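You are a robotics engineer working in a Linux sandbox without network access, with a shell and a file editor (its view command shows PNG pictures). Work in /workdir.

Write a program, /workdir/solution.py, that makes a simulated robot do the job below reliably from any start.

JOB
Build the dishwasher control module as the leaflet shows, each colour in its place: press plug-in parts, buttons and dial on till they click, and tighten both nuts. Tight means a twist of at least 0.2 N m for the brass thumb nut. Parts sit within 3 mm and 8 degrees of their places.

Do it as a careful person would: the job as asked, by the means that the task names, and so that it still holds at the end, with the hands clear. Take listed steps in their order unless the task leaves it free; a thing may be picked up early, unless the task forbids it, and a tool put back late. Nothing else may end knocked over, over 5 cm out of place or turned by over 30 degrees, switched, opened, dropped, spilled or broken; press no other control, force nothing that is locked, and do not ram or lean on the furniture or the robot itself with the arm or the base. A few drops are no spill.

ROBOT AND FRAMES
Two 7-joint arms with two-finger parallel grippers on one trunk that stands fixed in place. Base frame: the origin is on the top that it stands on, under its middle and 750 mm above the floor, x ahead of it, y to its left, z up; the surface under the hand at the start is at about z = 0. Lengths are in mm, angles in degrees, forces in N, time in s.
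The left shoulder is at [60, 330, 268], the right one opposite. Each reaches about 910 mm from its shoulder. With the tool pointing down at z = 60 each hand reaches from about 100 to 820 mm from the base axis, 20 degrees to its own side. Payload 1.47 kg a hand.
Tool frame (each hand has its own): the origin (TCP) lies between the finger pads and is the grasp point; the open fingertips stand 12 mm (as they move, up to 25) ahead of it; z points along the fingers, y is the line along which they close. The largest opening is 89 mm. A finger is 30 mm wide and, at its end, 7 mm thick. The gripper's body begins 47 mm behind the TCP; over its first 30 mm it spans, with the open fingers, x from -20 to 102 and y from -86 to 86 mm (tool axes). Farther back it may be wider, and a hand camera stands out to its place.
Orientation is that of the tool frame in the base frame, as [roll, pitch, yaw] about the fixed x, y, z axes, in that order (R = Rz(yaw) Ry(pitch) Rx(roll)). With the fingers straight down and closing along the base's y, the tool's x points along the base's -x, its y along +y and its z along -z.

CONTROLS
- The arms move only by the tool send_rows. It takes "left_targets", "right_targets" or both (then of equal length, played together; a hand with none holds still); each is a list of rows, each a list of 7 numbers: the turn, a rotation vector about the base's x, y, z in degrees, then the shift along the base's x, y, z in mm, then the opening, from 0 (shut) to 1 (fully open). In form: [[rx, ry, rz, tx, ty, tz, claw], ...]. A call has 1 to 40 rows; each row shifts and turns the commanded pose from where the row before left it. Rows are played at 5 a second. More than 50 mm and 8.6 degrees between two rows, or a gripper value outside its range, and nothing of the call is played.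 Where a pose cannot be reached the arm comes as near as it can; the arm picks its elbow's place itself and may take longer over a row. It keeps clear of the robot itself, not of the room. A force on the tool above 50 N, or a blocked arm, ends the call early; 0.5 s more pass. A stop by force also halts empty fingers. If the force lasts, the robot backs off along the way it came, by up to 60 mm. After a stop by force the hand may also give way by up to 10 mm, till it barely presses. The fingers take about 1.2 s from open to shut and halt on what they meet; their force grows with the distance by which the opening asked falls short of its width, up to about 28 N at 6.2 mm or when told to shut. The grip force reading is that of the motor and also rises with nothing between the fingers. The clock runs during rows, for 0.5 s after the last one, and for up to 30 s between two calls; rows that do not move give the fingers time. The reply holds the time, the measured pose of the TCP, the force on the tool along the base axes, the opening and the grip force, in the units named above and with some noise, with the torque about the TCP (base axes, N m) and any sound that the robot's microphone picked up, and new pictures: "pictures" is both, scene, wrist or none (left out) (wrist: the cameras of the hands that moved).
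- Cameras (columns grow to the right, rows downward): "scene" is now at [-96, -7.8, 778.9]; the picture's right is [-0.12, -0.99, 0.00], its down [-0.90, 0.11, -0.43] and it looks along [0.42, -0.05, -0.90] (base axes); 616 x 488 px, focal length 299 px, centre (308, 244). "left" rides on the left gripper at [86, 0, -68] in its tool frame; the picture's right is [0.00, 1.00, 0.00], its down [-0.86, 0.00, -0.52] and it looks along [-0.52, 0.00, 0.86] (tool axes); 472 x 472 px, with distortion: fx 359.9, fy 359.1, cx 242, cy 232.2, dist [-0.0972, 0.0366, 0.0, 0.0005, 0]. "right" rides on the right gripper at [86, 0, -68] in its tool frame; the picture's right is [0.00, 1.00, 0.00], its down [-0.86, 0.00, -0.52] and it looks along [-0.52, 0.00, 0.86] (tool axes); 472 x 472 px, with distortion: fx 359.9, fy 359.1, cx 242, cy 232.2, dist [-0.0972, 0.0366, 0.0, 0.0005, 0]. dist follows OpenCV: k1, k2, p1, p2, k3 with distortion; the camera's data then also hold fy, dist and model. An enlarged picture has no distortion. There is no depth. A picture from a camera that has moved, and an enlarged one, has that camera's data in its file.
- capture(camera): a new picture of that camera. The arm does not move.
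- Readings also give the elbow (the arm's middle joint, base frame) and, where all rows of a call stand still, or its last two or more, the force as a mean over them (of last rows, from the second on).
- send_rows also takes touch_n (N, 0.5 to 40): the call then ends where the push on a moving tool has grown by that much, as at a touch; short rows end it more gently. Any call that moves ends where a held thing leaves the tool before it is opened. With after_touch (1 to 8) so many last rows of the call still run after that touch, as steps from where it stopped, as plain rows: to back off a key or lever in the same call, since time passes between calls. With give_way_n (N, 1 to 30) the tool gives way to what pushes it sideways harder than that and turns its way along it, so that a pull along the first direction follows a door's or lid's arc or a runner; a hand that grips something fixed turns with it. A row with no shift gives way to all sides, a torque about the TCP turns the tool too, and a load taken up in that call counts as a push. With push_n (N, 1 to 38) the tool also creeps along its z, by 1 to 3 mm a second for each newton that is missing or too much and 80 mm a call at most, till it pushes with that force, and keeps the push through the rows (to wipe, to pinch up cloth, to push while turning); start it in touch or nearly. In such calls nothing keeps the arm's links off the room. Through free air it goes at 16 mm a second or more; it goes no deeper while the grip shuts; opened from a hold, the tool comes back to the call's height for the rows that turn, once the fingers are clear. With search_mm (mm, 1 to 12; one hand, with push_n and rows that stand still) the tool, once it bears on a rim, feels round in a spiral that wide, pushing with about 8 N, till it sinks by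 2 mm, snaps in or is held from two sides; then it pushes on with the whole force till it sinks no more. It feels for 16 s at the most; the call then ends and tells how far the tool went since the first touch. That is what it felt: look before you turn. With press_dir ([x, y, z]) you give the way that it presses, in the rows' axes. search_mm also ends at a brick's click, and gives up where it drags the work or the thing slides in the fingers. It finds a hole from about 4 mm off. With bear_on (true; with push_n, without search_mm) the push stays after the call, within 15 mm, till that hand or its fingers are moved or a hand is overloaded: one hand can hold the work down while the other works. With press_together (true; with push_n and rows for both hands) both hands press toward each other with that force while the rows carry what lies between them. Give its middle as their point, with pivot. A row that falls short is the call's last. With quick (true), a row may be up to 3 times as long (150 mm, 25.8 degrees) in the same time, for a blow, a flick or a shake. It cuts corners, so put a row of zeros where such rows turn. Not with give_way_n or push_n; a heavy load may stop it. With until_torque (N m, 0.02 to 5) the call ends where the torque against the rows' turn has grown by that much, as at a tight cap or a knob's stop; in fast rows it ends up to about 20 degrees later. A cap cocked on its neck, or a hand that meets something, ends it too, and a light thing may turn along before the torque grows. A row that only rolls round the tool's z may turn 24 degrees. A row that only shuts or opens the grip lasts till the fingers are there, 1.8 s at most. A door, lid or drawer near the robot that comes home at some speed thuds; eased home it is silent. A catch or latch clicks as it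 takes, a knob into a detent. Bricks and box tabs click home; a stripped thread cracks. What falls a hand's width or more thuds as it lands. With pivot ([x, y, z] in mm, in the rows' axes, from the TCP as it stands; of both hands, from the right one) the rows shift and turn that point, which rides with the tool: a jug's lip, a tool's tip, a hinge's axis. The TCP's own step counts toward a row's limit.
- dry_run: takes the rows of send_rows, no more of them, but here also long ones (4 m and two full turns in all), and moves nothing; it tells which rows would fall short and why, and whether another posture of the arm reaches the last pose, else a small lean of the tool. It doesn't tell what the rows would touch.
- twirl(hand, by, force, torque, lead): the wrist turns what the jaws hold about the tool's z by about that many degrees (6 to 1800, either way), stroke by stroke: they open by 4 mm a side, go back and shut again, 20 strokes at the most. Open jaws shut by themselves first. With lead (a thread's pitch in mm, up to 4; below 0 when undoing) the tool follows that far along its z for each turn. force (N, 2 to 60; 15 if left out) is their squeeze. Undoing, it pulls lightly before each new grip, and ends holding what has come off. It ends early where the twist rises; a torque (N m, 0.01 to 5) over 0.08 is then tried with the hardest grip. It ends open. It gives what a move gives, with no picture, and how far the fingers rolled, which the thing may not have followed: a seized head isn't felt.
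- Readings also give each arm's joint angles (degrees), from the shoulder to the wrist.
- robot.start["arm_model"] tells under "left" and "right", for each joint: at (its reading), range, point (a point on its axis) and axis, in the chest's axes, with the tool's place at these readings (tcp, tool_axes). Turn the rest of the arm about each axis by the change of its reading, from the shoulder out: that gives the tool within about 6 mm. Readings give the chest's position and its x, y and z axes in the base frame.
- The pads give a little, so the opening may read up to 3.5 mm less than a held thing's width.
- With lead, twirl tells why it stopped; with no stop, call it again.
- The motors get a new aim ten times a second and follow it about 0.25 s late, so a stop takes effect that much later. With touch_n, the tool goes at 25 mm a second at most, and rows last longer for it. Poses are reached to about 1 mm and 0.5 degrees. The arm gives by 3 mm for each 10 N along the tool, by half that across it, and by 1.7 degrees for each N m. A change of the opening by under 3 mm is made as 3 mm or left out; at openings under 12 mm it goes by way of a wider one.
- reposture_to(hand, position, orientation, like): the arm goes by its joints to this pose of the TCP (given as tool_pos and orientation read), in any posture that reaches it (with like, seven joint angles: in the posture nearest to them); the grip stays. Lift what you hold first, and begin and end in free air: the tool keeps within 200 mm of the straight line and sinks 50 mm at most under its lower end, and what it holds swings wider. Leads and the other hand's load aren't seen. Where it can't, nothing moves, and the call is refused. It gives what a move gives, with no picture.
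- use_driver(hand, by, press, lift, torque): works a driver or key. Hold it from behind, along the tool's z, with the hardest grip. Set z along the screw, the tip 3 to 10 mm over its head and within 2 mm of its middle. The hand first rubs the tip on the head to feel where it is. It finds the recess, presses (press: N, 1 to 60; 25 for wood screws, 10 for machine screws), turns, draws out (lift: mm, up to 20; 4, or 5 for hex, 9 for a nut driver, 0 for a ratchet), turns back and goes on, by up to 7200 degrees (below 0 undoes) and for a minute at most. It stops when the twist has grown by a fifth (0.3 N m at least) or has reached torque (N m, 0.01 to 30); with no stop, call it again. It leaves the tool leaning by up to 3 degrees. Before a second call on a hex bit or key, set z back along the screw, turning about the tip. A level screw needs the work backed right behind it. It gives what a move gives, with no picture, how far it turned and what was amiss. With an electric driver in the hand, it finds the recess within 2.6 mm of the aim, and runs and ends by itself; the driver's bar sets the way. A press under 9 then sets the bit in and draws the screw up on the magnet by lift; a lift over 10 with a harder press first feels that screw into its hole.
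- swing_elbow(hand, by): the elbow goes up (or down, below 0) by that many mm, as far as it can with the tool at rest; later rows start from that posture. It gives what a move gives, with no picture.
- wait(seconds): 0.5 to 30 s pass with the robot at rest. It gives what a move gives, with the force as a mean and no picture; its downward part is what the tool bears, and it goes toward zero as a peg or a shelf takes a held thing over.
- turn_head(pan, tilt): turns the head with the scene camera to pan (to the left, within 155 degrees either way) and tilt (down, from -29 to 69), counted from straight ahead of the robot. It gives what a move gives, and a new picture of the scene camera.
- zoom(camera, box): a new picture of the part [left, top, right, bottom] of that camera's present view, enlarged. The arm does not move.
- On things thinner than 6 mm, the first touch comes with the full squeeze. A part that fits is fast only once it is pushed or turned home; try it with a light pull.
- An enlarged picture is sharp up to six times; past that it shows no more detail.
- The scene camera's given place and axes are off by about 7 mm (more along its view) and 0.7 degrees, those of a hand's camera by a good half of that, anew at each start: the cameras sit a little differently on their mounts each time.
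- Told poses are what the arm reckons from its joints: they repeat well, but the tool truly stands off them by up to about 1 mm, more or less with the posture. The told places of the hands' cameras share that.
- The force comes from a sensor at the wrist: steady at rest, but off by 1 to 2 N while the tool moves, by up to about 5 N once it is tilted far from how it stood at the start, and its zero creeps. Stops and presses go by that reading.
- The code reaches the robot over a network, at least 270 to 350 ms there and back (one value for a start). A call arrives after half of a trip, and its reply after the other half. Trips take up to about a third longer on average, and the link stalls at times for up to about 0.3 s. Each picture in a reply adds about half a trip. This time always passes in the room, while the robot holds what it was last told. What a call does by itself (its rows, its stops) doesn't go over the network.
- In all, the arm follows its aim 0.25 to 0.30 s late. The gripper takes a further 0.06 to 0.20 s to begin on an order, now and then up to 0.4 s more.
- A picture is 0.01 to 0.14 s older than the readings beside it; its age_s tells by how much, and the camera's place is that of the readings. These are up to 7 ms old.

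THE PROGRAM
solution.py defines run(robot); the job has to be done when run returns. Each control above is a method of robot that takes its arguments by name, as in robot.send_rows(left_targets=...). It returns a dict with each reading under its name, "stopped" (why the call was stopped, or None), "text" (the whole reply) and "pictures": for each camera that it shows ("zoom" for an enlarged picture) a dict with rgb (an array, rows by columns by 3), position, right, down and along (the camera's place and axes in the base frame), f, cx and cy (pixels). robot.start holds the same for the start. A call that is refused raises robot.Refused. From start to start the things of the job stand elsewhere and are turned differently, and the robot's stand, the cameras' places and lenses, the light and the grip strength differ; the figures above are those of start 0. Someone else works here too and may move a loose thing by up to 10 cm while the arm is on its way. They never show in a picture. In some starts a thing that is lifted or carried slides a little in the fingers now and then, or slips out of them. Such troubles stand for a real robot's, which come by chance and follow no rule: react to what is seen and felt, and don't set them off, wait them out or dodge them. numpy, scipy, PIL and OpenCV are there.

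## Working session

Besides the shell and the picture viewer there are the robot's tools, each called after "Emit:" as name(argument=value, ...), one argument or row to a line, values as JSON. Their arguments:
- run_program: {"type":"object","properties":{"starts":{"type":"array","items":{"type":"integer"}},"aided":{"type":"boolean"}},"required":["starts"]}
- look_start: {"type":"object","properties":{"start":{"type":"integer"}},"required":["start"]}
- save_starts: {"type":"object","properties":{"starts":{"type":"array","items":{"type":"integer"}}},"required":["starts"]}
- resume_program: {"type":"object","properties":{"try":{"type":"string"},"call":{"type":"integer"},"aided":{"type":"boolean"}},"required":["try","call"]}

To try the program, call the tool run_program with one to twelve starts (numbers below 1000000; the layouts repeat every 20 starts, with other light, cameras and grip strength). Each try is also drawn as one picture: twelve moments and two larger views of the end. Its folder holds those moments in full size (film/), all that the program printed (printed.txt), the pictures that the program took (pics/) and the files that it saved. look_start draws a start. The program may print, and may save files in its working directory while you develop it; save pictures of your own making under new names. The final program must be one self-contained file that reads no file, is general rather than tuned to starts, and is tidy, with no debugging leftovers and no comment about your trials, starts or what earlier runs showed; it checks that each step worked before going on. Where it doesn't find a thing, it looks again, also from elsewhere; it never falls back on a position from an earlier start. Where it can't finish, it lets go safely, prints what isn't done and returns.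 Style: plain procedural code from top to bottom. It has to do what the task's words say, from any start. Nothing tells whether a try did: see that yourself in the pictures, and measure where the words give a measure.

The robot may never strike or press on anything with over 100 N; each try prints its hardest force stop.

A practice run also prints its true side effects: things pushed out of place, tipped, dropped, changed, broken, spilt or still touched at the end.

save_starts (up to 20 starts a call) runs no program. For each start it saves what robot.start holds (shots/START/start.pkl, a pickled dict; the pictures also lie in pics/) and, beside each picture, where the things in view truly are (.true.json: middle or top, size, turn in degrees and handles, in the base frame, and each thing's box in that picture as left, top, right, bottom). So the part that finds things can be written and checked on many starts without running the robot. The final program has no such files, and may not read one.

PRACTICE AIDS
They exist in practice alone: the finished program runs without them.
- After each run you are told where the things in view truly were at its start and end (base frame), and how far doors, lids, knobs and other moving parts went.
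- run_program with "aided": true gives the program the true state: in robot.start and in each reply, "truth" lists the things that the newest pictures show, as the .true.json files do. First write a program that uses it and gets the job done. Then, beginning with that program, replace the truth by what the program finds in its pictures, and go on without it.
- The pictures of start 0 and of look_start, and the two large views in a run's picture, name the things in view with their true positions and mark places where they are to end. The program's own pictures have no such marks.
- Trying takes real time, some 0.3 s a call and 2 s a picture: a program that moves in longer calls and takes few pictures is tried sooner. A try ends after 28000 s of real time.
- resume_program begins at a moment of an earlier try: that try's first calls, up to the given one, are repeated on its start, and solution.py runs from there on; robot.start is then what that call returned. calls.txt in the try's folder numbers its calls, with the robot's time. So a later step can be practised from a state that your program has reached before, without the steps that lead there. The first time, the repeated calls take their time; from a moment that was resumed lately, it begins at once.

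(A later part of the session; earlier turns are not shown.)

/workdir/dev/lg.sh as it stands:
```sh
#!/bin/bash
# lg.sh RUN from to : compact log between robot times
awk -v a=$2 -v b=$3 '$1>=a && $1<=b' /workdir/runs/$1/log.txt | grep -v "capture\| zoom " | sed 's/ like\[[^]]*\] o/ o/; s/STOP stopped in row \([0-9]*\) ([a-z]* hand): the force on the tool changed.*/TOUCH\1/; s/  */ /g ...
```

Emit:
run_program(
  starts=[0,2,4,7,11,13,14,15,16,17,18,19],
)

```text
start 0: the program ran to its end; ended at 1903 s after 1025 calls; force stops 0; side effects: none; picture: runs/017_start0/film.png
truly, at the start (base frame, mm): control housing middle [261.0, -117.0, 30.0], turned 144.0 degrees; green circuit board middle [251.0, 290.0, 30.0], turned -90.0 degrees; control fascia middle [276.0, -477.0, 29.0], turned -88.0 degrees; plug-in relay middle [421.0, 462.0, 8.0], turned 74.0 degrees; plug-in relay middle [349.0, 342.0, 19.0], turned -90.0 degrees; plug-in relay middle [349.0, 290.0, 19.0], turned -90.0 degrees; round board fuse middle [344.0, 224.0, 14.0], turned -179.0 degrees; round board fuse middle [349.0, 186.0, 17.0], turned -90.0 degrees; timer display middle [364.0, 474.0, 11.0], turned -47.0 degrees; board buzzer middle [397.0, 320.0, 17.0], turned -90.0 degrees; white coding plug middle [397.0, 182.0, 17.0], turned -90.0 degrees; blue coding plug middle [157.0, 270.0, 6.0], turned -89.0 degrees; yellow coding plug middle [399.0, 239.0, 14.0], turned 139.0 degrees; brass thumb nut middle [420.0, -376.0, 16.0], turned -88.0 degrees; brass thumb nut middle [377.0, -441.0, 16.0], turned -90.0 degrees; blue button cap middle [384.0, -600.0, 15.0], turned 21.0 degrees
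truly, at the end (base frame, mm): control housing middle [261.0, -116.0, 30.0], turned 145.0 degrees; green circuit board middle [261.0, -115.0, 40.0], turned 145.0 degrees; control fascia middle [260.0, -116.0, 45.0], turned 144.0 degrees; timer display middle [251.0, -57.0, 33.0], turned 144.0 degrees; brass thumb nut middle [167.0, -62.0, 57.0], turned 8.0 degrees; brass thumb nut middle [343.0, -187.0, 57.0], turned 11.0 degrees; blue button cap middle [358.0, -133.0, 57.0], turned 95.0 degrees; white button cap middle [335.0, -117.0, 57.0], turned 156.0 degrees; red button cap middle [313.0, -101.0, 57.0], turned -150.0 degrees; green button cap middle [290.0, -85.0, 57.0], turned 69.0 degrees; cycle dial middle [210.0, -28.0, 60.0], turned 7.0 degrees; fascia parts board middle [322.0, -475.0, 6.0], turned -88.0 degrees
172 Setback: the fingers didn't get hold of the board
254 Setback: the left hand didn't get where it was sent
761 Setback: the right hand found no way
1016 Setback: the fascia didn't go down over the studs
1112 Setback: the fascia didn't go down over the studs
1200 Setback: the fascia slipped out of the fingers
1902 The module is built.

start 2: the program ran to its end; ended at 540 s after 332 calls; force stops 0; side effects: none; picture: runs/017_start2/film.png
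truly, at the start (base frame, mm): control housing middle [247.0, -158.0, 30.0], turned -175.0 degrees; green circuit board middle [251.0, 290.0, 30.0], turned -90.0 degrees; control fascia middle [274.0, -471.0, 29.0], turned -93.0 degrees; plug-in relay middle [349.0, 394.0, 19.0], turned -90.0 degrees; plug-in relay middle [397.0, 359.0, 16.0], turned -48.0 degrees; plug-in relay middle [356.0, 282.0, 16.0], turned -155.0 degrees; round board fuse middle [349.0, 238.0, 17.0], turned -90.0 degrees; round board fuse middle [365.0, 173.0, 14.0], turned 161.0 degrees; timer display middle [321.0, 477.0, 11.0], turned -83.0 degrees; board buzzer middle [397.0, 320.0, 17.0], turned -90.0 degrees; white coding plug middle [397.0, 182.0, 17.0], turned -90.0 degrees; blue coding plug middle [475.0, 312.0, 6.0], turned 163.0 degrees; yellow coding plug middle [397.0, 226.0, 17.0], turned -90.0 degrees; brass thumb nut middle [426.0, -479.0, 16.0], turned 0.0 degrees; green button cap middle [427.0, -283.0, 7.0], turned 135.0 degrees; cycle dial middle [412.0, -580.0, 17.0], turned -93.0 degrees
truly, at the end (base frame, mm): control housing middle [247.0, -158.0, 30.0], turned -175.0 degrees; green circuit board middle [251.0, 290.0, 30.0], turned -90.0 degrees; control fascia middle [274.0, -471.0, 29.0], turned -93.0 degrees; plug-in relay middle [397.0, 359.0, 16.0], turned -48.0 degrees; plug-in relay middle [356.0, 282.0, 16.0], turned -155.0 degrees; round board fuse middle [349.0, 238.0, 17.0], turned -90.0 degrees; round board fuse middle [365.0, 173.0, 14.0], turned 161.0 degrees; board buzzer middle [397.0, 320.0, 17.0], turned -90.0 degrees; white coding plug middle [397.0, 182.0, 17.0], turned -90.0 degrees; blue coding plug middle [475.0, 312.0, 6.0], turned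 163.0 degrees; yellow coding plug middle [397.0, 226.0, 17.0], turned -90.0 degrees; brass thumb nut middle [425.0, -432.0, 16.0], turned 85.0 degrees; brass thumb nut middle [426.0, -479.0, 16.0], turned 0.0 degrees; blue button cap middle [375.0, -556.0, 15.0], turned -93.0 degrees; white button cap middle [240.0, -301.0, 7.0], turned -98.0 degrees; red button cap middle [372.0, -522.0, 15.0], turned -7.0 degrees
54 Setback: the left hand didn't get where it was sent
107 Setback: the left hand didn't get where it was sent
160 Setback: the left hand didn't get where it was sent
214 Setback: the left hand didn't get where it was sent
268 Setback: the left hand didn't get where it was sent
321 Setback: the left hand didn't get where it was sent
373 Setback: the left hand didn't get where it was sent
428 Setback: the left hand didn't get where it was sent
480 Setback: the left hand didn't get where it was sent
533 Setback: the left hand didn't get where it was sent
540 Not done: the board isn't fitted; the relay isn't fitted; the relay isn't fitted; the relay isn't fitted; the fuse isn't fitted; the fuse isn't fitted; the buzzer isn't fitted; the display isn't fitted; the white plug isn't fitted; the blue plug isn't fitted; the yellow plug isn't fitted; the fascia isn't fitted; the nut isn't fitted; the nut isn't fitted; the blue cap isn't fitted; the white cap isn't fitted; the red cap isn't fitted; the green cap isn't fitted; the dial isn't fitted

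start 4: the program ran to its end; ended at 1610 s after 819 calls; force stops 0; side effects: none; picture: runs/017_start4/film.png
truly, at the start (base frame, mm): control housing middle [170.0, 59.0, 30.0], turned 77.0 degrees; green circuit board middle [201.0, 440.0, 30.0], turned -90.0 degrees; control fascia middle [220.0, -324.0, 29.0], turned -92.0 degrees; plug-in relay middle [282.0, 624.0, 8.0], turned 126.0 degrees; plug-in relay middle [299.0, 492.0, 19.0], turned -90.0 degrees; plug-in relay middle [299.0, 440.0, 19.0], turned -90.0 degrees; timer display middle [315.0, 546.0, 19.0], turned -45.0 degrees; board buzzer middle [347.0, 470.0, 17.0], turned -90.0 degrees; blue coding plug middle [429.0, 413.0, 6.0], turned -32.0 degrees; yellow coding plug middle [347.0, 376.0, 17.0], turned -90.0 degrees; spray bottle middle [550.0, -188.0, 135.0], turned 4.0 degrees; carrot top middle [517.0, -352.0, 12.0], turned -176.0 degrees; lemon peel middle [542.0, -389.0, 13.0], turned 64.0 degrees; scrap saucer middle [520.0, -378.0, 10.0], turned -26.0 degrees; celery stub middle [500.0, -391.0, 12.0], turned -56.0 degrees; fascia parts board middle [266.0, -326.0, 6.0], turned -92.0 degrees
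truly, at the end (base frame, mm): control housing middle [170.0, 59.0, 30.0], turned 77.0 degrees; green circuit board middle [170.0, 59.0, 40.0], turned 78.0 degrees; control fascia middle [170.0, 60.0, 45.0], turned 77.0 degrees; timer display middle [220.0, 91.0, 33.0], turned -103.0 degrees; brass thumb nut middle [184.0, 167.0, 57.0], turned 148.0 degrees; cycle dial middle [231.0, 140.0, 60.0], turned 1.0 degrees; relay parts board middle [255.0, 440.0, 6.0], turned -90.0 degrees
truly, parts that move: pizza box lid turns from 90 (shut) to 0 (open) degrees: 0 at the start, 0 to 0 on the way, 0 at the end; pizza box lid flap turns from 90 (shut) to 0 (open) degrees: 0 at the start, 0 to 0 on the way, 0 at the end; pizza box left side turns from 90 (shut) to 0 (open) degrees: 0 at the start, 0 to 0 on the way, 0 at the end
658 Setback: something is in the way of setting the white plug down
1204 Setback: the right hand found no way
1610 The module is built.

start 7: the program ran to its end; ended at 1633 s after 859 calls; force stops 0; side effects: none; picture: runs/017_start7/film.png
truly, at the start (base frame, mm): control housing middle [219.0, -116.0, 30.0], turned 170.0 degrees; green circuit board middle [251.0, 290.0, 30.0], turned -90.0 degrees; control fascia middle [259.0, -455.0, 29.0], turned -90.0 degrees; plug-in relay middle [310.0, 462.0, 8.0], turned 138.0 degrees; plug-in relay middle [349.0, 342.0, 19.0], turned -90.0 degrees; plug-in relay middle [490.0, 280.0, 8.0], turned 76.0 degrees; round board fuse middle [341.0, 180.0, 14.0], turned -32.0 degrees; round board fuse middle [370.0, 195.0, 14.0], turned 23.0 degrees; timer display middle [403.0, 484.0, 11.0], turned -60.0 degrees; board buzzer middle [397.0, 320.0, 17.0], turned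 -90.0 degrees; white coding plug middle [360.0, 223.0, 14.0], turned -12.0 degrees; blue coding plug middle [397.0, 270.0, 17.0], turned -90.0 degrees; yellow coding plug middle [397.0, 226.0, 17.0], turned -90.0 degrees; brass thumb nut middle [358.0, -384.0, 16.0], turned 178.0 degrees; brass thumb nut middle [416.0, -305.0, 10.0], turned -148.0 degrees; blue button cap middle [365.0, -533.0, 15.0], turned -90.0 degrees
truly, at the end (base frame, mm): control housing middle [218.0, -115.0, 30.0], turned 170.0 degrees; green circuit board middle [218.0, -115.0, 40.0], turned 170.0 degrees; control fascia middle [218.0, -114.0, 45.0], turned 170.0 degrees; plug-in relay middle [281.0, -169.0, 33.0], turned -10.0 degrees; plug-in relay middle [214.0, -157.0, 33.0], turned 170.0 degrees; plug-in relay middle [248.0, -163.0, 33.0], turned -10.0 degrees; round board fuse middle [263.0, -123.0, 31.0], turned 20.0 degrees; round board fuse middle [293.0, -128.0, 31.0], turned 17.0 degrees; timer display middle [184.0, -67.0, 33.0], turned 170.0 degrees; white coding plug middle [179.0, -151.0, 31.0], turned -10.0 degrees; blue coding plug middle [153.0, -147.0, 31.0], turned 170.0 degrees; yellow coding plug middle [128.0, -142.0, 31.0], turned 170.0 degrees; brass thumb nut middle [323.0, -144.0, 57.0], turned -148.0 degrees; brass thumb nut middle [110.0, -106.0, 57.0], turned -158.0 degrees; blue button cap middle [314.0, -89.0, 57.0], turned -10.0 degrees; white button cap middle [286.0, -85.0, 57.0], turned -23.0 degrees
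158 Setback: the fingers didn't get hold of the board
241 Setback: the left hand didn't get where it was sent
315 Setback: the fingers didn't get hold of the relay
1632 The module is built.

start 11: the program ran to its end; ended at 1561 s after 816 calls; force stops 0; side effects: none; picture: runs/017_start11/film.png
truly, at the start (base frame, mm): control housing middle [245.0, -110.0, 30.0], turned -5.0 degrees; green circuit board middle [251.0, 290.0, 30.0], turned -90.0 degrees; control fascia middle [274.0, -449.0, 29.0], turned -90.0 degrees; plug-in relay middle [341.0, 336.0, 16.0], turned -27.0 degrees; plug-in relay middle [404.0, 284.0, 16.0], turned -1.0 degrees; round board fuse middle [349.0, 215.0, 14.0], turned 96.0 degrees; round board fuse middle [349.0, 186.0, 17.0], turned -90.0 degrees; timer display middle [397.0, 386.0, 19.0], turned -90.0 degrees; board buzzer middle [397.0, 320.0, 17.0], turned -90.0 degrees; white coding plug middle [397.0, 182.0, 17.0], turned -90.0 degrees; blue coding plug middle [492.0, 261.0, 6.0], turned 23.0 degrees; yellow coding plug middle [414.0, 227.0, 14.0], turned -157.0 degrees; brass thumb nut middle [372.0, -270.0, 8.0], turned -76.0 degrees; white button cap middle [425.0, -388.0, 15.0], turned 13.0 degrees; green button cap middle [425.0, -328.0, 15.0], turned 59.0 degrees; cycle dial middle [418.0, -549.0, 17.0], turned -90.0 degrees
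truly, at the end (base frame, mm): control housing middle [245.0, -110.0, 30.0], turned -5.0 degrees; green circuit board middle [245.0, -110.0, 40.0], turned -5.0 degrees; control fascia middle [246.0, -110.0, 45.0], turned -5.0 degrees; plug-in relay middle [245.0, -68.0, 33.0], turned -4.0 degrees; plug-in relay middle [211.0, -65.0, 33.0], turned 176.0 degrees; round board fuse middle [200.0, -106.0, 31.0], turned 21.0 degrees; round board fuse middle [170.0, -104.0, 31.0], turned -140.0 degrees; timer display middle [284.0, -156.0, 33.0], turned 175.0 degrees; board buzzer middle [293.0, -115.0, 31.0], turned -141.0 degrees; white coding plug middle [281.0, -71.0, 31.0], turned 175.0 degrees; blue coding plug middle [307.0, -74.0, 31.0], turned -5.0 degrees; yellow coding plug middle [333.0, -76.0, 31.0], turned 175.0 degrees; brass thumb nut middle [138.0, -90.0, 57.0], turned 33.0 degrees; brass thumb nut middle [353.0, -110.0, 57.0], turned 8.0 degrees; green button cap middle [236.0, -152.0, 57.0], turned 114.0 degrees; cycle dial middle [333.0, -160.0, 60.0], turned -20.0 degrees
659 Setback: the fingers didn't get hold of the blue plug
1561 The module is built.

start 13: the program ran to its end; ended at 1995 s after 979 calls; force stops 1, the hardest at 50 N; side effects: none; picture: runs/017_start13/film.png
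truly, at the start (base frame, mm): control housing middle [211.0, -96.0, 30.0], turned 81.0 degrees; green circuit board middle [251.0, 290.0, 30.0], turned -90.0 degrees; control fascia middle [285.0, -461.0, 29.0], turned -88.0 degrees; plug-in relay middle [349.0, 342.0, 19.0], turned -90.0 degrees; plug-in relay middle [511.0, 318.0, 8.0], turned -95.0 degrees; round board fuse middle [349.0, 238.0, 17.0], turned -90.0 degrees; round board fuse middle [390.0, 186.0, 14.0], turned 116.0 degrees; timer display middle [397.0, 386.0, 19.0], turned -90.0 degrees; board buzzer middle [397.0, 320.0, 17.0], turned -90.0 degrees; white coding plug middle [418.0, 180.0, 14.0], turned -172.0 degrees; blue coding plug middle [513.0, 263.0, 6.0], turned -26.0 degrees; yellow coding plug middle [397.0, 226.0, 17.0], turned -90.0 degrees; brass thumb nut middle [428.0, -237.0, 8.0], turned -157.0 degrees; brass thumb nut middle [423.0, -283.0, 8.0], turned -1.0 degrees; white button cap middle [421.0, -375.0, 15.0], turned 50.0 degrees; cycle dial middle [432.0, -556.0, 17.0], turned -88.0 degrees
truly, at the end (base frame, mm): control housing middle [209.0, -93.0, 30.0], turned 80.0 degrees; green circuit board middle [208.0, -94.0, 40.0], turned 80.0 degrees; control fascia middle [209.0, -93.0, 45.0], turned 80.0 degrees; plug-in relay middle [166.0, -90.0, 33.0], turned 80.0 degrees; plug-in relay middle [154.0, -157.0, 33.0], turned -100.0 degrees; plug-in relay middle [160.0, -124.0, 33.0], turned 80.0 degrees; round board fuse middle [200.0, -139.0, 31.0], turned 167.0 degrees; timer display middle [257.0, -60.0, 33.0], turned -100.0 degrees; board buzzer middle [216.0, -47.0, 31.0], turned -160.0 degrees; white coding plug middle [172.0, -55.0, 31.0], turned 80.0 degrees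; blue coding plug middle [177.0, -29.0, 31.0], turned 81.0 degrees; yellow coding plug middle [181.0, -4.0, 31.0], turned -100.0 degrees; brass thumb nut middle [218.0, 15.0, 57.0], turned -125.0 degrees; brass thumb nut middle [180.0, -198.0, 57.0], turned -101.0 degrees; blue button cap middle [233.0, -190.0, 57.0], turned -16.0 degrees; white button cap middle [238.0, -162.0, 57.0], turned 100.0 degrees
truly, parts that move: pizza box left front ear turns from 90 (shut) to 0 (open) degrees: -0 at the start, -0 to -0 on the way, -0 at the end; pizza box lid turns from 90 (shut) to 0 (open) degrees: 0 at the start, 0 to 0 on the way, 0 at the end; pizza box front wall turns from 90 (shut) to 0 (open) degrees: -0 at the start, -0 to -0 on the way, -0 at the end
330 Setback: the board didn't go down over the studs
1080 Setback: the fingers didn't get hold of the blue plug
1940 Setback: no grip on the dial held good
1995 The module is built.

start 14: the program ran to its end; ended at 1716 s after 895 calls; force stops 1, the hardest at 50 N; side effects: none; picture: runs/017_start14/film.png
truly, at the start (base frame, mm): control housing middle [177.0, 38.0, 30.0], turned 99.0 degrees; green circuit board middle [201.0, 440.0, 30.0], turned -90.0 degrees; control fascia middle [225.0, -305.0, 29.0], turned -86.0 degrees; plug-in relay middle [336.0, 615.0, 8.0], turned -135.0 degrees; plug-in relay middle [299.0, 492.0, 19.0], turned -90.0 degrees; plug-in relay middle [316.0, 425.0, 16.0], turned 75.0 degrees; round board fuse middle [301.0, 374.0, 14.0], turned -50.0 degrees; round board fuse middle [354.0, 403.0, 14.0], turned 180.0 degrees; timer display middle [347.0, 536.0, 19.0], turned -90.0 degrees; board buzzer middle [347.0, 470.0, 17.0], turned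 -90.0 degrees; white coding plug middle [314.0, 340.0, 14.0], turned -6.0 degrees; blue coding plug middle [484.0, 413.0, 6.0], turned -114.0 degrees; yellow coding plug middle [347.0, 376.0, 17.0], turned -90.0 degrees; brass thumb nut middle [322.0, -114.0, 8.0], turned -88.0 degrees; green button cap middle [363.0, -175.0, 15.0], turned 180.0 degrees; control module leaflet middle [551.0, 87.0, 133.0], turned -91.0 degrees
truly, at the end (base frame, mm): control housing middle [177.0, 39.0, 30.0], turned 99.0 degrees; green circuit board middle [176.0, 38.0, 40.0], turned 99.0 degrees; control fascia middle [176.0, 39.0, 45.0], turned 99.0 degrees; plug-in relay middle [135.0, 27.0, 33.0], turned -81.0 degrees; plug-in relay middle [146.0, -40.0, 33.0], turned 99.0 degrees; plug-in relay middle [141.0, -6.0, 33.0], turned 99.0 degrees; round board fuse middle [183.0, -7.0, 31.0], turned -155.0 degrees; round board fuse middle [188.0, -37.0, 31.0], turned -142.0 degrees; timer display middle [211.0, 86.0, 33.0], turned 99.0 degrees; white coding plug middle [130.0, 63.0, 31.0], turned 99.0 degrees; blue coding plug middle [125.0, 89.0, 31.0], turned 99.0 degrees; yellow coding plug middle [121.0, 114.0, 31.0], turned -81.0 degrees; brass thumb nut middle [150.0, 144.0, 57.0], turned -65.0 degrees; blue button cap middle [232.0, -44.0, 57.0], turned -32.0 degrees; green button cap middle [219.0, 39.0, 57.0], turned -139.0 degrees; cycle dial middle [203.0, 136.0, 60.0], turned -67.0 degrees
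truly, parts that move: pizza box lid turns from 90 (shut) to 0 (open) degrees: 0 at the start, 0 to 0 on the way, 0 at the end; pizza box lid flap turns from 90 (shut) to 0 (open) degrees: 0 at the start, 0 to 0 on the way, 0 at the end
508 Setback: the fingers didn't get hold of the relay
508 Setback: the relay can't be reached
512 Setback: the relay isn't where it was
515 Setback: the relay isn't where it was
544 Setback: the right hand found no way
544 Setback: the relay can't be reached
658 Setback: no grip on the fuse held good
672 Setback: no grip on the fuse held good
1716 The module is built.

start 15: the program ran to its end; ended at 492 s after 304 calls; force stops 0; side effects: none; picture: runs/017_start15/film.png
truly, at the start (base frame, mm): control housing middle [200.0, -141.0, 30.0], turned -170.0 degrees; green circuit board middle [201.0, 240.0, 30.0], turned -90.0 degrees; control fascia middle [209.0, -505.0, 29.0], turned -90.0 degrees; plug-in relay middle [319.0, 428.0, 8.0], turned -160.0 degrees; plug-in relay middle [300.0, 303.0, 16.0], turned 56.0 degrees; plug-in relay middle [299.0, 240.0, 19.0], turned -90.0 degrees; round board fuse middle [299.0, 188.0, 17.0], turned -90.0 degrees; round board fuse middle [335.0, 202.0, 14.0], turned 178.0 degrees; timer display middle [347.0, 336.0, 19.0], turned -90.0 degrees; board buzzer middle [347.0, 270.0, 17.0], turned -90.0 degrees; white coding plug middle [319.0, 163.0, 14.0], turned -173.0 degrees; blue coding plug middle [421.0, 257.0, 6.0], turned 83.0 degrees; yellow coding plug middle [347.0, 176.0, 17.0], turned -90.0 degrees; brass thumb nut middle [353.0, -286.0, 8.0], turned 36.0 degrees; brass thumb nut middle [363.0, -431.0, 16.0], turned -178.0 degrees; green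 button cap middle [331.0, -338.0, 7.0], turned 34.0 degrees
truly, at the end (base frame, mm): control housing middle [200.0, -141.0, 30.0], turned -170.0 degrees; green circuit board middle [201.0, 240.0, 30.0], turned -90.0 degrees; control fascia middle [209.0, -505.0, 29.0], turned -90.0 degrees; plug-in relay middle [300.0, 303.0, 16.0], turned 56.0 degrees; plug-in relay middle [299.0, 240.0, 19.0], turned -90.0 degrees; round board fuse middle [299.0, 188.0, 17.0], turned -90.0 degrees; round board fuse middle [335.0, 202.0, 14.0], turned 178.0 degrees; timer display middle [347.0, 336.0, 19.0], turned -90.0 degrees; board buzzer middle [347.0, 270.0, 17.0], turned -90.0 degrees; white coding plug middle [319.0, 163.0, 14.0], turned -173.0 degrees; blue coding plug middle [421.0, 257.0, 6.0], turned 83.0 degrees; yellow coding plug middle [347.0, 176.0, 17.0], turned -90.0 degrees; brass thumb nut middle [353.0, -286.0, 8.0], turned 36.0 degrees; brass thumb nut middle [363.0, -431.0, 16.0], turned -178.0 degrees; blue button cap middle [411.0, -540.0, 9.0], turned 82.0 degrees; white button cap middle [315.0, -427.0, 15.0], turned -90.0 degrees
52 Setback: the left hand didn't get where it was sent
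100 Setback: the left hand didn't get where it was sent
150 Setback: the left hand didn't get where it was sent
198 Setback: the left hand didn't get where it was sent
247 Setback: the left hand didn't get where it was sent
293 Setback: the left hand didn't get where it was sent
341 Setback: the left hand didn't get where it was sent
390 Setback: the left hand didn't get where it was sent
438 Setback: the left hand didn't get where it was sent
486 Setback: the left hand didn't get where it was sent
492 Not done: the board isn't fitted; the relay isn't fitted; the relay isn't fitted; the relay isn't fitted; the fuse isn't fitted; the fuse isn't fitted; the buzzer isn't fitted; the display isn't fitted; the white plug isn't fitted; the blue plug isn't fitted; the yellow plug isn't fitted; the fascia isn't fitted; the nut isn't fitted; the nut isn't fitted; the blue cap isn't fitted; the white cap isn't fitted; the red cap isn't fitted; the green cap isn't fitted; the dial isn't fitted

start 16: the program ran to its end; ended at 929 s after 463 calls; force stops 0; side effects: cm plug white is still touched; picture: runs/017_start16/film.png
truly, at the start (base frame, mm): control housing middle [222.0, -108.0, 30.0], turned -23.0 degrees; green circuit board middle [251.0, 290.0, 30.0], turned -90.0 degrees; control fascia middle [259.0, -455.0, 29.0], turned -90.0 degrees; plug-in relay middle [319.0, 466.0, 8.0], turned 84.0 degrees; plug-in relay middle [349.0, 342.0, 19.0], turned -90.0 degrees; plug-in relay middle [414.0, 266.0, 16.0], turned -96.0 degrees; round board fuse middle [349.0, 238.0, 17.0], turned -90.0 degrees; round board fuse middle [349.0, 186.0, 17.0], turned -90.0 degrees; timer display middle [365.0, 479.0, 11.0], turned -114.0 degrees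; board buzzer middle [415.0, 321.0, 17.0], turned 4.0 degrees; white coding plug middle [415.0, 185.0, 14.0], turned 169.0 degrees; blue coding plug middle [487.0, 258.0, 6.0], turned -179.0 degrees; yellow coding plug middle [383.0, 219.0, 14.0], turned -128.0 degrees; brass thumb nut middle [404.0, -338.0, 16.0], turned -24.0 degrees; brass thumb nut middle [421.0, -257.0, 8.0], turned -65.0 degrees; blue button cap middle [387.0, -629.0, 9.0], turned 16.0 degrees
truly, at the end (base frame, mm): control housing middle [222.0, -108.0, 30.0], turned -23.0 degrees; green circuit board middle [222.0, -107.0, 40.0], turned -23.0 degrees; control fascia middle [259.0, -455.0, 29.0], turned -90.0 degrees; plug-in relay middle [204.0, -54.0, 33.0], turned -24.0 degrees; plug-in relay middle [172.0, -40.0, 33.0], turned 156.0 degrees; plug-in relay middle [235.0, -67.0, 33.0], turned -24.0 degrees; round board fuse middle [180.0, -89.0, 31.0], turned -143.0 degrees; round board fuse middle [152.0, -77.0, 31.0], turned -143.0 degrees; timer display middle [244.0, -163.0, 33.0], turned 157.0 degrees; board buzzer middle [266.0, -126.0, 31.0], turned -50.0 degrees; white coding plug middle [229.0, 660.0, 316.0], turned -120.0 degrees; blue coding plug middle [487.0, 258.0, 6.0], turned -179.0 degrees; yellow coding plug middle [383.0, 219.0, 14.0], turned -128.0 degrees; brass thumb nut middle [404.0, -338.0, 16.0], turned -24.0 degrees; brass thumb nut middle [421.0, -257.0, 8.0], turned -65.0 degrees; blue button cap middle [387.0, -629.0, 9.0], turned 16.0 degrees
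617 Setback: the buzzer has slid in the fingers
828 Setback: the white plug has slid in the fingers
856 Setback: the white plug has slid in the fingers
866 Setback: something is in the way of setting the white plug down
874 Setback: something is in the way of setting the white plug down
882 Setback: something is in the way of setting the white plug down
890 Setback: something is in the way of setting the white plug down
899 Setback: something is in the way of setting the white plug down
906 Setback: something is in the way of setting the white plug down
915 Setback: something is in the way of setting the white plug down
922 Setback: something is in the way of setting the white plug down
929 Not done: the white plug isn't fitted; the blue plug isn't fitted; the yellow plug isn't fitted; the fascia isn't fitted; the nut isn't fitted; the nut isn't fitted; the blue cap isn't fitted; the white cap isn't fitted; the red cap isn't fitted; the green cap isn't fitted; the dial isn't fitted

start 17: the program ran to its end; ended at 2167 s after 1100 calls; force stops 0; side effects: none; picture: runs/017_start17/film.png
truly, at the start (base frame, mm): control housing middle [244.0, -103.0, 30.0], turned -38.0 degrees; green circuit board middle [251.0, 290.0, 30.0], turned -90.0 degrees; control fascia middle [263.0, -451.0, 29.0], turned -92.0 degrees; plug-in relay middle [356.0, 469.0, 8.0], turned -49.0 degrees; plug-in relay middle [349.0, 342.0, 19.0], turned -90.0 degrees; plug-in relay middle [349.0, 290.0, 19.0], turned -90.0 degrees; round board fuse middle [349.0, 238.0, 17.0], turned -90.0 degrees; round board fuse middle [349.0, 186.0, 17.0], turned -90.0 degrees; timer display middle [417.0, 474.0, 11.0], turned -167.0 degrees; board buzzer middle [397.0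, 320.0, 17.0], turned -90.0 degrees; white coding plug middle [397.0, 182.0, 17.0], turned -90.0 degrees; blue coding plug middle [488.0, 280.0, 6.0], turned -174.0 degrees; yellow coding plug middle [397.0, 226.0, 17.0], turned -90.0 degrees; brass thumb nut middle [374.0, -336.0, 16.0], turned 8.0 degrees; brass thumb nut middle [410.0, -421.0, 16.0], turned -92.0 degrees; blue button cap middle [443.0, -598.0, 7.0], turned -114.0 degrees
truly, at the end (base frame, mm): control housing middle [242.0, -105.0, 30.0], turned -37.0 degrees; green circuit board middle [241.0, -106.0, 40.0], turned -36.0 degrees; control fascia middle [241.0, -105.0, 45.0], turned -36.0 degrees; timer display middle [250.0, -164.0, 33.0], turned 144.0 degrees; brass thumb nut middle [161.0, -33.0, 57.0], turned 174.0 degrees; brass thumb nut middle [334.0, -162.0, 57.0], turned -32.0 degrees; blue button cap middle [144.0, -86.0, 57.0], turned -14.0 degrees; white button cap middle [166.0, -103.0, 57.0], turned -168.0 degrees; red button cap middle [189.0, -119.0, 57.0], turned -23.0 degrees; green button cap middle [211.0, -136.0, 57.0], turned -22.0 degrees; cycle dial middle [290.0, -194.0, 60.0], turned -141.0 degrees; fascia parts board middle [309.0, -453.0, 6.0], turned -92.0 degrees; spray bottle trigger middle [520.0, -357.0, 225.0], turned to -0.0 degrees (shut 0.0, open 20.0)
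truly, parts that move: spray bottle trigger turns from 0 (shut) to 20 (open) degrees: -0 at the start, -0 to -0 on the way, -0 at the end
403 Setback: the board didn't go down over the studs
408 Setback: the board slipped out of the fingers
616 Setback: the relay didn't find its seat
702 Setback: the relay slipped out of the fingers
979 Setback: the buzzer has slid in the fingers
1013 Setback: the buzzer has slid in the fingers
1045 Setback: the buzzer has slid in the fingers
1973 Setback: the dial slipped out of the fingers
2050 Setback: the dial isn't where it was
2060 Setback: the dial isn't where it was
2167 The module is built.

start 18: the program ran to its end; ended at 1960 s after 1051 calls; force stops 0; side effects: none; picture: runs/017_start18/film.png
truly, at the start (base frame, mm): control housing middle [283.0, -121.0, 30.0], turned 5.0 degrees; green circuit board middle [251.0, 290.0, 30.0], turned -90.0 degrees; control fascia middle [259.0, -455.0, 29.0], turned -90.0 degrees; plug-in relay middle [352.0, 466.0, 8.0], turned -90.0 degrees; plug-in relay middle [378.0, 504.0, 8.0], turned -173.0 degrees; plug-in relay middle [410.0, 276.0, 16.0], turned 64.0 degrees; round board fuse middle [349.0, 238.0, 17.0], turned -90.0 degrees; round board fuse middle [364.0, 211.0, 14.0], turned -155.0 degrees; timer display middle [306.0, 474.0, 11.0], turned 78.0 degrees; board buzzer middle [397.0, 320.0, 17.0], turned -90.0 degrees; white coding plug middle [375.0, 182.0, 14.0], turned -19.0 degrees; blue coding plug middle [521.0, 278.0, 6.0], turned 155.0 degrees; yellow coding plug middle [418.0, 240.0, 14.0], turned 7.0 degrees; brass thumb nut middle [397.0, -333.0, 16.0], turned -179.0 degrees; brass thumb nut middle [407.0, -406.0, 16.0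], turned -133.0 degrees; blue button cap middle [323.0, -655.0, 7.0], turned -22.0 degrees
truly, at the end (base frame, mm): control housing middle [283.0, -121.0, 30.0], turned 5.0 degrees; green circuit board middle [282.0, -121.0, 40.0], turned 5.0 degrees; control fascia middle [283.0, -121.0, 45.0], turned 5.0 degrees; plug-in relay middle [241.0, -82.0, 33.0], turned -175.0 degrees; round board fuse middle [207.0, -128.0, 31.0], turned -144.0 degrees; round board fuse middle [237.0, -125.0, 31.0], turned 172.0 degrees; timer display middle [328.0, -159.0, 33.0], turned -174.0 degrees; board buzzer middle [330.0, -116.0, 31.0], turned -145.0 degrees; white coding plug middle [310.0, -76.0, 31.0], turned 5.0 degrees; blue coding plug middle [336.0, -73.0, 31.0], turned 5.0 degrees; yellow coding plug middle [362.0, -71.0, 31.0], turned -175.0 degrees; brass thumb nut middle [389.0, -101.0, 57.0], turned -16.0 degrees; brass thumb nut middle [174.0, -121.0, 57.0], turned 0.0 degrees; blue button cap middle [197.0, -171.0, 57.0], turned 29.0 degrees; white button cap middle [225.0, -168.0, 57.0], turned -148.0 degrees; red button cap middle [253.0, -166.0, 57.0], turned -110.0 degrees
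1000 Setback: the white plug can't be reached
1085 Setback: the left hand found no way
1090 Setback: the left hand found no way
1093 Setback: the left hand found no way
1959 The module is built.

start 19: the program ran to its end; ended at 2287 s after 1230 calls; force stops 0; side effects: none; picture: runs/017_start19/film.png
truly, at the start (base frame, mm): control housing middle [233.0, -89.0, 30.0], turned 131.0 degrees; green circuit board middle [251.0, 290.0, 30.0], turned -90.0 degrees; control fascia middle [259.0, -455.0, 29.0], turned -90.0 degrees; plug-in relay middle [374.0, 482.0, 8.0], turned 134.0 degrees; plug-in relay middle [349.0, 342.0, 19.0], turned -90.0 degrees; plug-in relay middle [349.0, 290.0, 19.0], turned -90.0 degrees; round board fuse middle [368.0, 256.0, 14.0], turned -61.0 degrees; round board fuse middle [349.0, 186.0, 17.0], turned -90.0 degrees; timer display middle [397.0, 386.0, 19.0], turned -90.0 degrees; board buzzer middle [397.0, 320.0, 17.0], turned -90.0 degrees; white coding plug middle [397.0, 182.0, 17.0], turned -90.0 degrees; blue coding plug middle [466.0, 270.0, 6.0], turned 10.0 degrees; yellow coding plug middle [417.0, 212.0, 14.0], turned 8.0 degrees; brass thumb nut middle [408.0, -473.0, 16.0], turned 40.0 degrees; brass thumb nut middle [420.0, -292.0, 8.0], turned -4.0 degrees; blue button cap middle [355.0, -549.0, 15.0], turned -11.0 degrees
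truly, at the end (base frame, mm): control housing middle [233.0, -89.0, 30.0], turned 131.0 degrees; green circuit board middle [233.0, -89.0, 40.0], turned 130.0 degrees; control fascia middle [233.0, -89.0, 45.0], turned 131.0 degrees; plug-in relay middle [226.0, -145.0, 33.0], turned 131.0 degrees; plug-in relay middle [204.0, -119.0, 33.0], turned 131.0 degrees; round board fuse middle [263.0, -124.0, 31.0], turned -144.0 degrees; round board fuse middle [282.0, -147.0, 31.0], turned -124.0 degrees; timer display middle [238.0, -30.0, 33.0], turned 130.0 degrees; board buzzer middle [202.0, -52.0, 31.0], turned -169.0 degrees; white coding plug middle [180.0, -92.0, 31.0], turned -50.0 degrees; brass thumb nut middle [296.0, -177.0, 57.0], turned 81.0 degrees; brass thumb nut middle [155.0, -14.0, 57.0], turned 145.0 degrees; blue button cap middle [355.0, -549.0, 15.0], turned -11.0 degrees; white button cap middle [366.0, -352.0, 15.0], turned 136.0 degrees; red button cap middle [365.0, -481.0, 15.0], turned -90.0 degrees; green button cap middle [417.0, -372.0, 15.0], turned -142.0 degrees
652 Setback: the relay isn't where it was
692 Setback: the relay isn't where it was
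697 Setback: the relay isn't where it was
704 Setback: the relay isn't where it was
709 Setback: the relay isn't where it was
1056 Setback: the relay wasn't found
1318 Setback: the buzzer has slid in the fingers
1350 Setback: the buzzer has slid in the fingers
1704 Setback: the fascia didn't go down over the studs
1710 Setback: the fascia slipped out of the fingers
```

```bash
cd /workdir; for s in 2 15; do dev/lg.sh 017_start$s 30 55 200; done; echo; dev/lg.sh 017_start16 790 876 200
```

```text
 36.0 #17 l repo 0 [253.8 -57.7 282.3] az-75 t5.9 j[ 63. -14. 2. 124. -4. 63. -8.] o 88.8 
 36.0 #17 reposture_to EXC Refused it found no way there; nothing moved {position: array([ 206., -175., 244.]), like: array([ 69., 8., -1., 106., 17., 64., -88.])}
 36.0 #17 reposture_to EXC Refused it found no way there; nothing moved {position: array([ 206., -175., 244.]), like: array([ 69., 8., -1., 106., 17., 64., -88.])}
 38.5 #18 l repo 0 [ 230. -116.8 263.3] az248 t6.8 j[ 66. -3. 0. 115. 6. 64. -48.] o 88.8 
 38.5 #18 reposture_to EXC Refused it found no way there; nothing moved {position: array([ 206., -175., 244.]), like: array([ 69., 8., -1., 106., 17., 64., -88.])}
 38.5 #18 reposture_to EXC Refused it found no way there; nothing moved {position: array([ 206., -175., 244.]), like: array([ 69., 8., -1., 106., 17., 64., -88.])}
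 40.7 #19 l repo 0 [ 218. -146. 253.8] az229 t10.4 j[ 66. 3. 1. 111. 11. 64. -68.] o 88.8 
 40.7 #19 reposture_to EXC Refused it found no way there; nothing moved {position: array([ 206., -175., 244.]), like: array([ 69., 8., -1., 106., 17., 64., -88.])}
 42.4 #20 l send 2 [ 217.8 -145.8 260.1] az229 t10.4 F[-0.1, 0.0, -0.3] o 88.8 
 42.4 #20 reposture_to EXC Refused it found no way there; nothing moved {position: array([ 206., -175., 260.]), like: array([ 69., 8., -1., 104., 16., 67., -87.])}
 44.0 #21 l repo 0 [ 211.7 -160.7 259.6] az220 t12.6 j[ 66. 5. 2. 107. 13. 66. -77.] o 88.8 
 44.0 #21 reposture_to EXC Refused it found no way there; nothing moved {position: array([ 206., -175., 260.]), like: array([ 69., 8., -1., 104., 16., 67., -87.])}
 47.6 #22 l repo 0 [319.5 165.3 259.8] az0 t0.2 j[ 32. -34. 1. 142. 0. 72. 32.] o 88.8 
 47.6 #22 reposture_to EXC Refused it found no way there; nothing moved {position: array([ 206., -175., 260.]), like: array([ 69., 8., -1., 104., 16., 67., -87.])}
 49.7 #23 l send 4 [319.7 165. 320.5] az0 t0.2 F[0.1, 0.2, -0.4] o 88.8 
 53.0 #24 l repo 0 [ 206. -175.7 319.7] az211 t15.1 j[ 68. 7. -1. 95. 16. 76. -85.] o 88.8 
 54.0 #25 l send 3 [ 206.1 -174.9 293.2] az211 t15.1 F[0.1, -0.2, 0.1] o 88.8 
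 54.0 PRINT Setback: the left hand didnt get where it was sent
 54.0 == ROUND (board, 0, 0, 18)
 30.0 #16 l repo 0 [299.6 59. 319.6] az0 t28.0 j[ 59. -35. 3. 140. -26. 64. 71.] o 88.9 
 30.0 surety unit 0.29 0.29 [ 217.3 -511. 10.9] yaw-90.3 lean0.0
 30.0 surety unit 0.70 0.70 [ 203.9 -142.9 -7.6] yaw-170.5 lean0.0
 30.0 find_large unit [ 203.9 -142.9 -7.6] yaw-170.5 lean0.0
 30.0 #17 reposture_to EXC Refused it found no way there; nothing moved {position: array([ 162., -164., 244.]), like: array([ 73., 4., -1., 111., 17., 64., -88.])}
 37.6 #18 l repo 0 [230.1 -53.1 281.6] az-77 t5.8 j[ 66. -17. 2. 127. -4. 63. -8.] o 88.9 
 37.6 #18 reposture_to EXC Refused it found no way there; nothing moved {position: array([ 162., -164., 244.]), like: array([ 73., 4., -1., 111., 17., 64., -88.])}
 37.6 #18 reposture_to EXC Refused it found no way there; nothing moved {position: array([ 162., -164., 244.]), like: array([ 73., 4., -1., 111., 17., 64., -88.])}
 40.1 #19 l repo 0 [ 195.8 -109.4 262.6] az244 t6.8 j[ 71. -6. -0. 119. 6. 63. -48.] o 88.9 
 40.1 #19 reposture_to EXC Refused it found no way there; nothing moved {position: array([ 162., -164., 244.]), like: array([ 73., 4., -1., 111., 17., 64., -88.])}
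 40.1 #19 reposture_to EXC Refused it found no way there; nothing moved {position: array([ 162., -164., 244.]), like: array([ 73., 4., -1., 111., 17., 64., -88.])}
 40.1 #19 reposture_to EXC Refused it found no way there; nothing moved {position: array([ 179., -137., 254.]), like: array([ 72., -1., -1., 115., 11., 63., -68.])}
 40.1 #19 reposture_to EXC Refused it found no way there; nothing moved {position: array([ 162., -164., 260.]), like: array([ 74., 3., -2., 109., 16., 66., -87.])}
 40.1 #19 reposture_to EXC Refused it found no way there; nothing moved {position: array([ 179., -137., 261.]), like: array([ 72., -1., -1., 114., 11., 64., -68.])}
 45.0 #20 l repo 0 [320.5 165.3 260.3] az0 t0.0 j[ 32. -33. -0. 142. 0. 72. 32.] o 88.9 
 45.0 #20 reposture_to EXC Refused it found no way there; nothing moved {position: array([ 162., -164., 260.]), like: array([ 74., 3., -2., 109., 16., 66., -87.])}
 47.1 #21 l send 4 [320.5 165.5 319.5] az-0 t0.0 F[0.1, 0.0, 0.3] o 88.9 
 50.5 #22 l repo 0 [ 161.2 -164.7 320.5] az207 t15.1 j[ 64. 2. 8. 101. 15. 75. -85.] o 88.9 
 51.5 #23 l send 3 [ 161.9 -164.1 312.6] az207 t15.1 F[-0.2, -0.4, 0.0] o 88.9 
 51.5 PRINT Setback: the left hand didnt get where it was sent
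 51.5 == ROUND (board, 0, 0, 18)
 54.2 #24 l repo 0 [195.4 247.9 325.8] az-47 t5.4 j[ 23. -69. -1. 147. 6. 98. -23.] o 88.9 

 790.6 #382 l send 7 {touch_n: 4} [315.2 1.3 34.3] az241 t-10.0 F[0.0, 1.6, 0.0] o 21.9 
 792.2 #383 l send 3 {touch_n: 4} [315.1 1.1 28.9] az241 t-10.0 F[0.0, 1.4, 0.1] o 21.9 
 793.9 #384 l send 1 [315.1 1.1 29. ] az241 t-10.0 F[0.0, 1.4, 0.2] o 12.0 
 795.8 #385 l send 5 [315.5 0.6 113.4] az241 t-10.0 F[-0.2, 1.5, -0.1] o 12.0 
 795.8 plan_setting_down cost 5.0 [329.3 26. 33.2] az240 t66.0
 799.5 #386 l repo 0 [329.8 26.2 118.5] az240 t66.1 j[ 23. 14. -5. 137. 69. 75. -151.] o 12.0 
 801.2 #387 l send 4 [328.5 25.6 63.4] az240 t65.7 F[-0.2, 1.2, 0.0] Tz0.14 o 12.0 
 804.0 #388 l send 9 {touch_n: 4} [329.6 26.7 32.8] az240 t66.1 F[-0.2, 1.3, 0.2] Tz0.13 o 12.0 
 806.4 #389 l send 13 {touch_n: 2} [329.6 25.7 26.8] az240 t66.2 F[-0.4, 1.3, 0.3] Tz0.15 o 12.0 TOUCH8
 807.9 #390 l send 1 [329.6 25.7 26.8] az240 t66.2 F[-0.4, 1.4, 0.1] Tz0.16 o 21.9 
 809.8 #391 l send 5 [329.5 26.2 111.4] az240 t66.1 F[-0.1, 1.3, 0.0] Tz0.12 o 21.9 
 809.8 == ROUND (white plug, 32, 42, 22)
 809.8 plan_grip white plug cost 1.6 left fit gap5 [320.3 9.6 33.3] az240 t0.0
 812.7 #392 l repo 0 [320.6 9.4 118.5] az240 t-0.1 j[ 44. -1. 7. 138. 0. 44. -69.] o 21.9 
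 812.7 identify [320. 10.] -> white plug q0.57 [321.7 12.7 8.9] yaw60.7 lean0.6
 812.7 plan_grip white plug cost 0.1 left fit gap5 [321.7 12.7 33.2] az241 t0.0
 814.8 #394 l send 1 [320.6 9.4 118.4] az240 t-0.1 F[0.1, 1.5, 0.0] Tz0.03 o 21.9 
 816.5 #395 l send 4 [321.3 12.9 65.3] az241 t0.1 F[0.0, 1.3, 0.0] o 21.9 
 818.8 #396 l send 7 {touch_n: 4} [322.2 13.1 39. ] az241 t0.1 F[0.1, 1.5, -0.1] o 21.9 
 820.3 #397 l send 3 {touch_n: 4} [322.2 12.5 33.4] az241 t-0.1 F[0.0, 1.5, 0.0] Tz0.03 o 21.9 
 821.8 #398 l send 1 [322.2 12.6 33.3] az241 t-0.1 F[-0.1, 1.4, 0.0] Tz0.03 o 12.0 
 823.8 #399 l send 5 [321.6 12.4 118.4] az241 t-0.1 F[0.0, 1.3, -0.1] o 12.0 
 826.4 #400 l repo 0 [268.6 -82. 140. ] az157 t0.4 j[ 53. 6. 11. 126. -2. 50. -139.] o 12.0 
 826.4 seated_tool [268.5 -81.5 55.4] az157 t0.4
 828.1 #401 l send 4 [268.7 -80.8 87.5] az156 t0.4 F[0.0, 1.5, 0.0] Tz0.03 o 12.0 
 828.1 check_hold white plug q0.59 [-0.5 -0.1 -0.1 -0. 0. 0. ] slid q0.75 [ 5.7 0. -7.4 0. -1.5 -0. ]
 828.1 PRINT Setback: the white plug has slid in the fingers
 828.1 == ROUND (white plug, 32, 42, 22)
 828.1 plan_setting_down cost 1.9 [296.3 40. 31.9] az180 t1.5
 830.3 #403 l send 2 [268.6 -80.9 110.7] az156 t0.4 F[0.1, 1.2, 0.1] o 12.0 
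 831.9 #404 l repo 0 [296.4 40.4 117.4] az180 t1.5 j[ 45. -8. 6. 145. 3. 43. -132.] o 12.0 
 833.6 #405 l send 4 [296.6 39.8 62. ] az180 t1.5 F[0.3, 1.5, 0.1] Tz0.03 o 12.0 
 836.3 #406 l send 9 {touch_n: 4} [296.6 39.2 33.4] az180 t1.5 F[0.2, 1.4, 0.8] Tz0.03 o 12.0 TOUCH9
 837.9 #407 l send 1 [296.6 39.3 33.3] az180 t1.5 F[0.1, 1.6, 0.1] Tz0.03 o 21.9 
 839.8 #408 l send 5 [296.8 40. 118.5] az180 t1.5 F[0.2, 1.2, -0.2] o 21.9 
 839.8 plan_grip white plug cost 0.2 left fit gap5 [290.3 39.2 33.3] az180 t0.0
 841.3 #409 l send 2 [289.6 38.7 117.9] az180 t-0.1 F[0.1, 1.2, 0.1] o 21.9 
 841.3 identify [290. 39.] -> white plug q0.72 [295.7 39.6 9. ] yaw0.2 lean0.5
 841.3 plan_grip white plug cost 0.1 left fit gap5 [295.7 39.6 33.2] az180 t0.0
 843.4 #411 l send 1 [289.8 38.6 117.9] az180 t-0.1 F[0.1, 1.3, 0.0] o 21.9 
 845.0 #412 l send 4 [296.2 39.8 65.3] az180 t0.0 F[0.2, 1.4, 0.0] o 21.9 
 847.4 #413 l send 7 {touch_n: 4} [295.3 40.1 39. ] az181 t0.2 F[0.2, 1.3, 0.2] Tz0.03 o 21.9 
 848.8 #414 l send 3 {touch_n: 4} [295.3 39.3 33.8] az180 t0.1 F[0.0, 1.3, 0.2] o 21.9 
 850.5 #415 l send 1 [295.3 39.1 33.9] az180 t0.1 F[0.0, 1.3, 0.3] o 12.0 
 852.4 #416 l send 5 [295.4 39.5 118.3] az180 t-0.1 F[0.0, 1.3, 0.0] o 12.0 
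 854.0 #417 l repo 0 [267.9 -81.6 141.2] az157 t0.6 j[ 61. 5. 2. 126. 0. 49. -140.] o 12.0 
 854.0 seated_tool [268. -81.1 55.9] az157 t0.5
 855.8 #418 l send 4 [268.1 -80.4 87.2] az156 t0.3 F[0.1, 1.4, 0.2] o 12.0 
 855.8 check_hold white plug q0.56 [-0.8 -0.3 -0.1 -0. 0. 0. ] slid q0.76 [ 6.4 -0.2 -8.7 0. -2.1 -0. ]
 855.8 PRINT Setback: the white plug has slid in the fingers
 855.8 == ROUND (white plug, 32, 42, 22)
 855.8 plan_setting_down cost 1.7 [266.6 40.2 31. ] az180 t2.1
 858.0 #420 l send 2 [268. -80.5 110.5] az156 t0.3 F[0.0, 1.2, 0.0] o 12.0 
 859.5 #421 l repo 0 [266.3 40.8 115.7] az180 t2.3 j[ 54. -11. -1. 148. 2. 44. -128.] o 12.0 
 861.2 #422 l send 4 [267.2 39.5 61.6] az180 t1.9 F[0.2, 1.3, 0.2] Tz0.03 o 12.0 
 864.0 #423 l send 9 {touch_n: 4} [266.5 39.6 34.1] az180 t1.9 F[0.2, 1.4, 1.0] Tz0.03 o 12.0 TOUCH9
 865.9 #424 l send 5 [266.7 39.8 118.8] az180 t1.9 F[0.1, 1.3, 0.1] o 12.0 
 865.9 PRINT Setback: something is in the way of setting the white plug down
 865.9 == ROUND (white plug, 32, 42, 22)
 865.9 plan_setting_down cost 1.4 [296.6 40.2 31. ] az180 t2.1
 867.3 #425 l repo 0 [296.7 40.1 116.2] az180 t2.1 j[ 52. -7. -2. 145. 2. 44. -132.] o 12.0 
 869.0 #426 l send 4 [296. 40.1 60.8] az180 t2.2 F[0.1, 1.3, 0.1] Tz0.04 o 12.0 
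 871.7 #427 l send 9 {touch_n: 4} [297.5 39.7 34.1] az180 t2.2 F[0.1, 1.3, 0.8] Tz0.04 o 12.0 TOUCH9
 873.6 #428 l send 5 [296.9 40.2 119.1] az180 t2.2 F[0.0, 1.2, 0.1] Tz0.03 o 12.0 
 873.6 PRINT Setback: something is in the way of setting the white plug down
 873.6 == ROUND (white plug, 32, 42, 22)
 873.6 plan_setting_down cost 1.6 [265.7 43.5 31. ] az210 t2.1
 875.6 #429 l repo 0 [265.6 43.3 116.1] az210 t2.1 j[ 49. -12. 4. 150. 4. 42. -100.] o 12.0 
```

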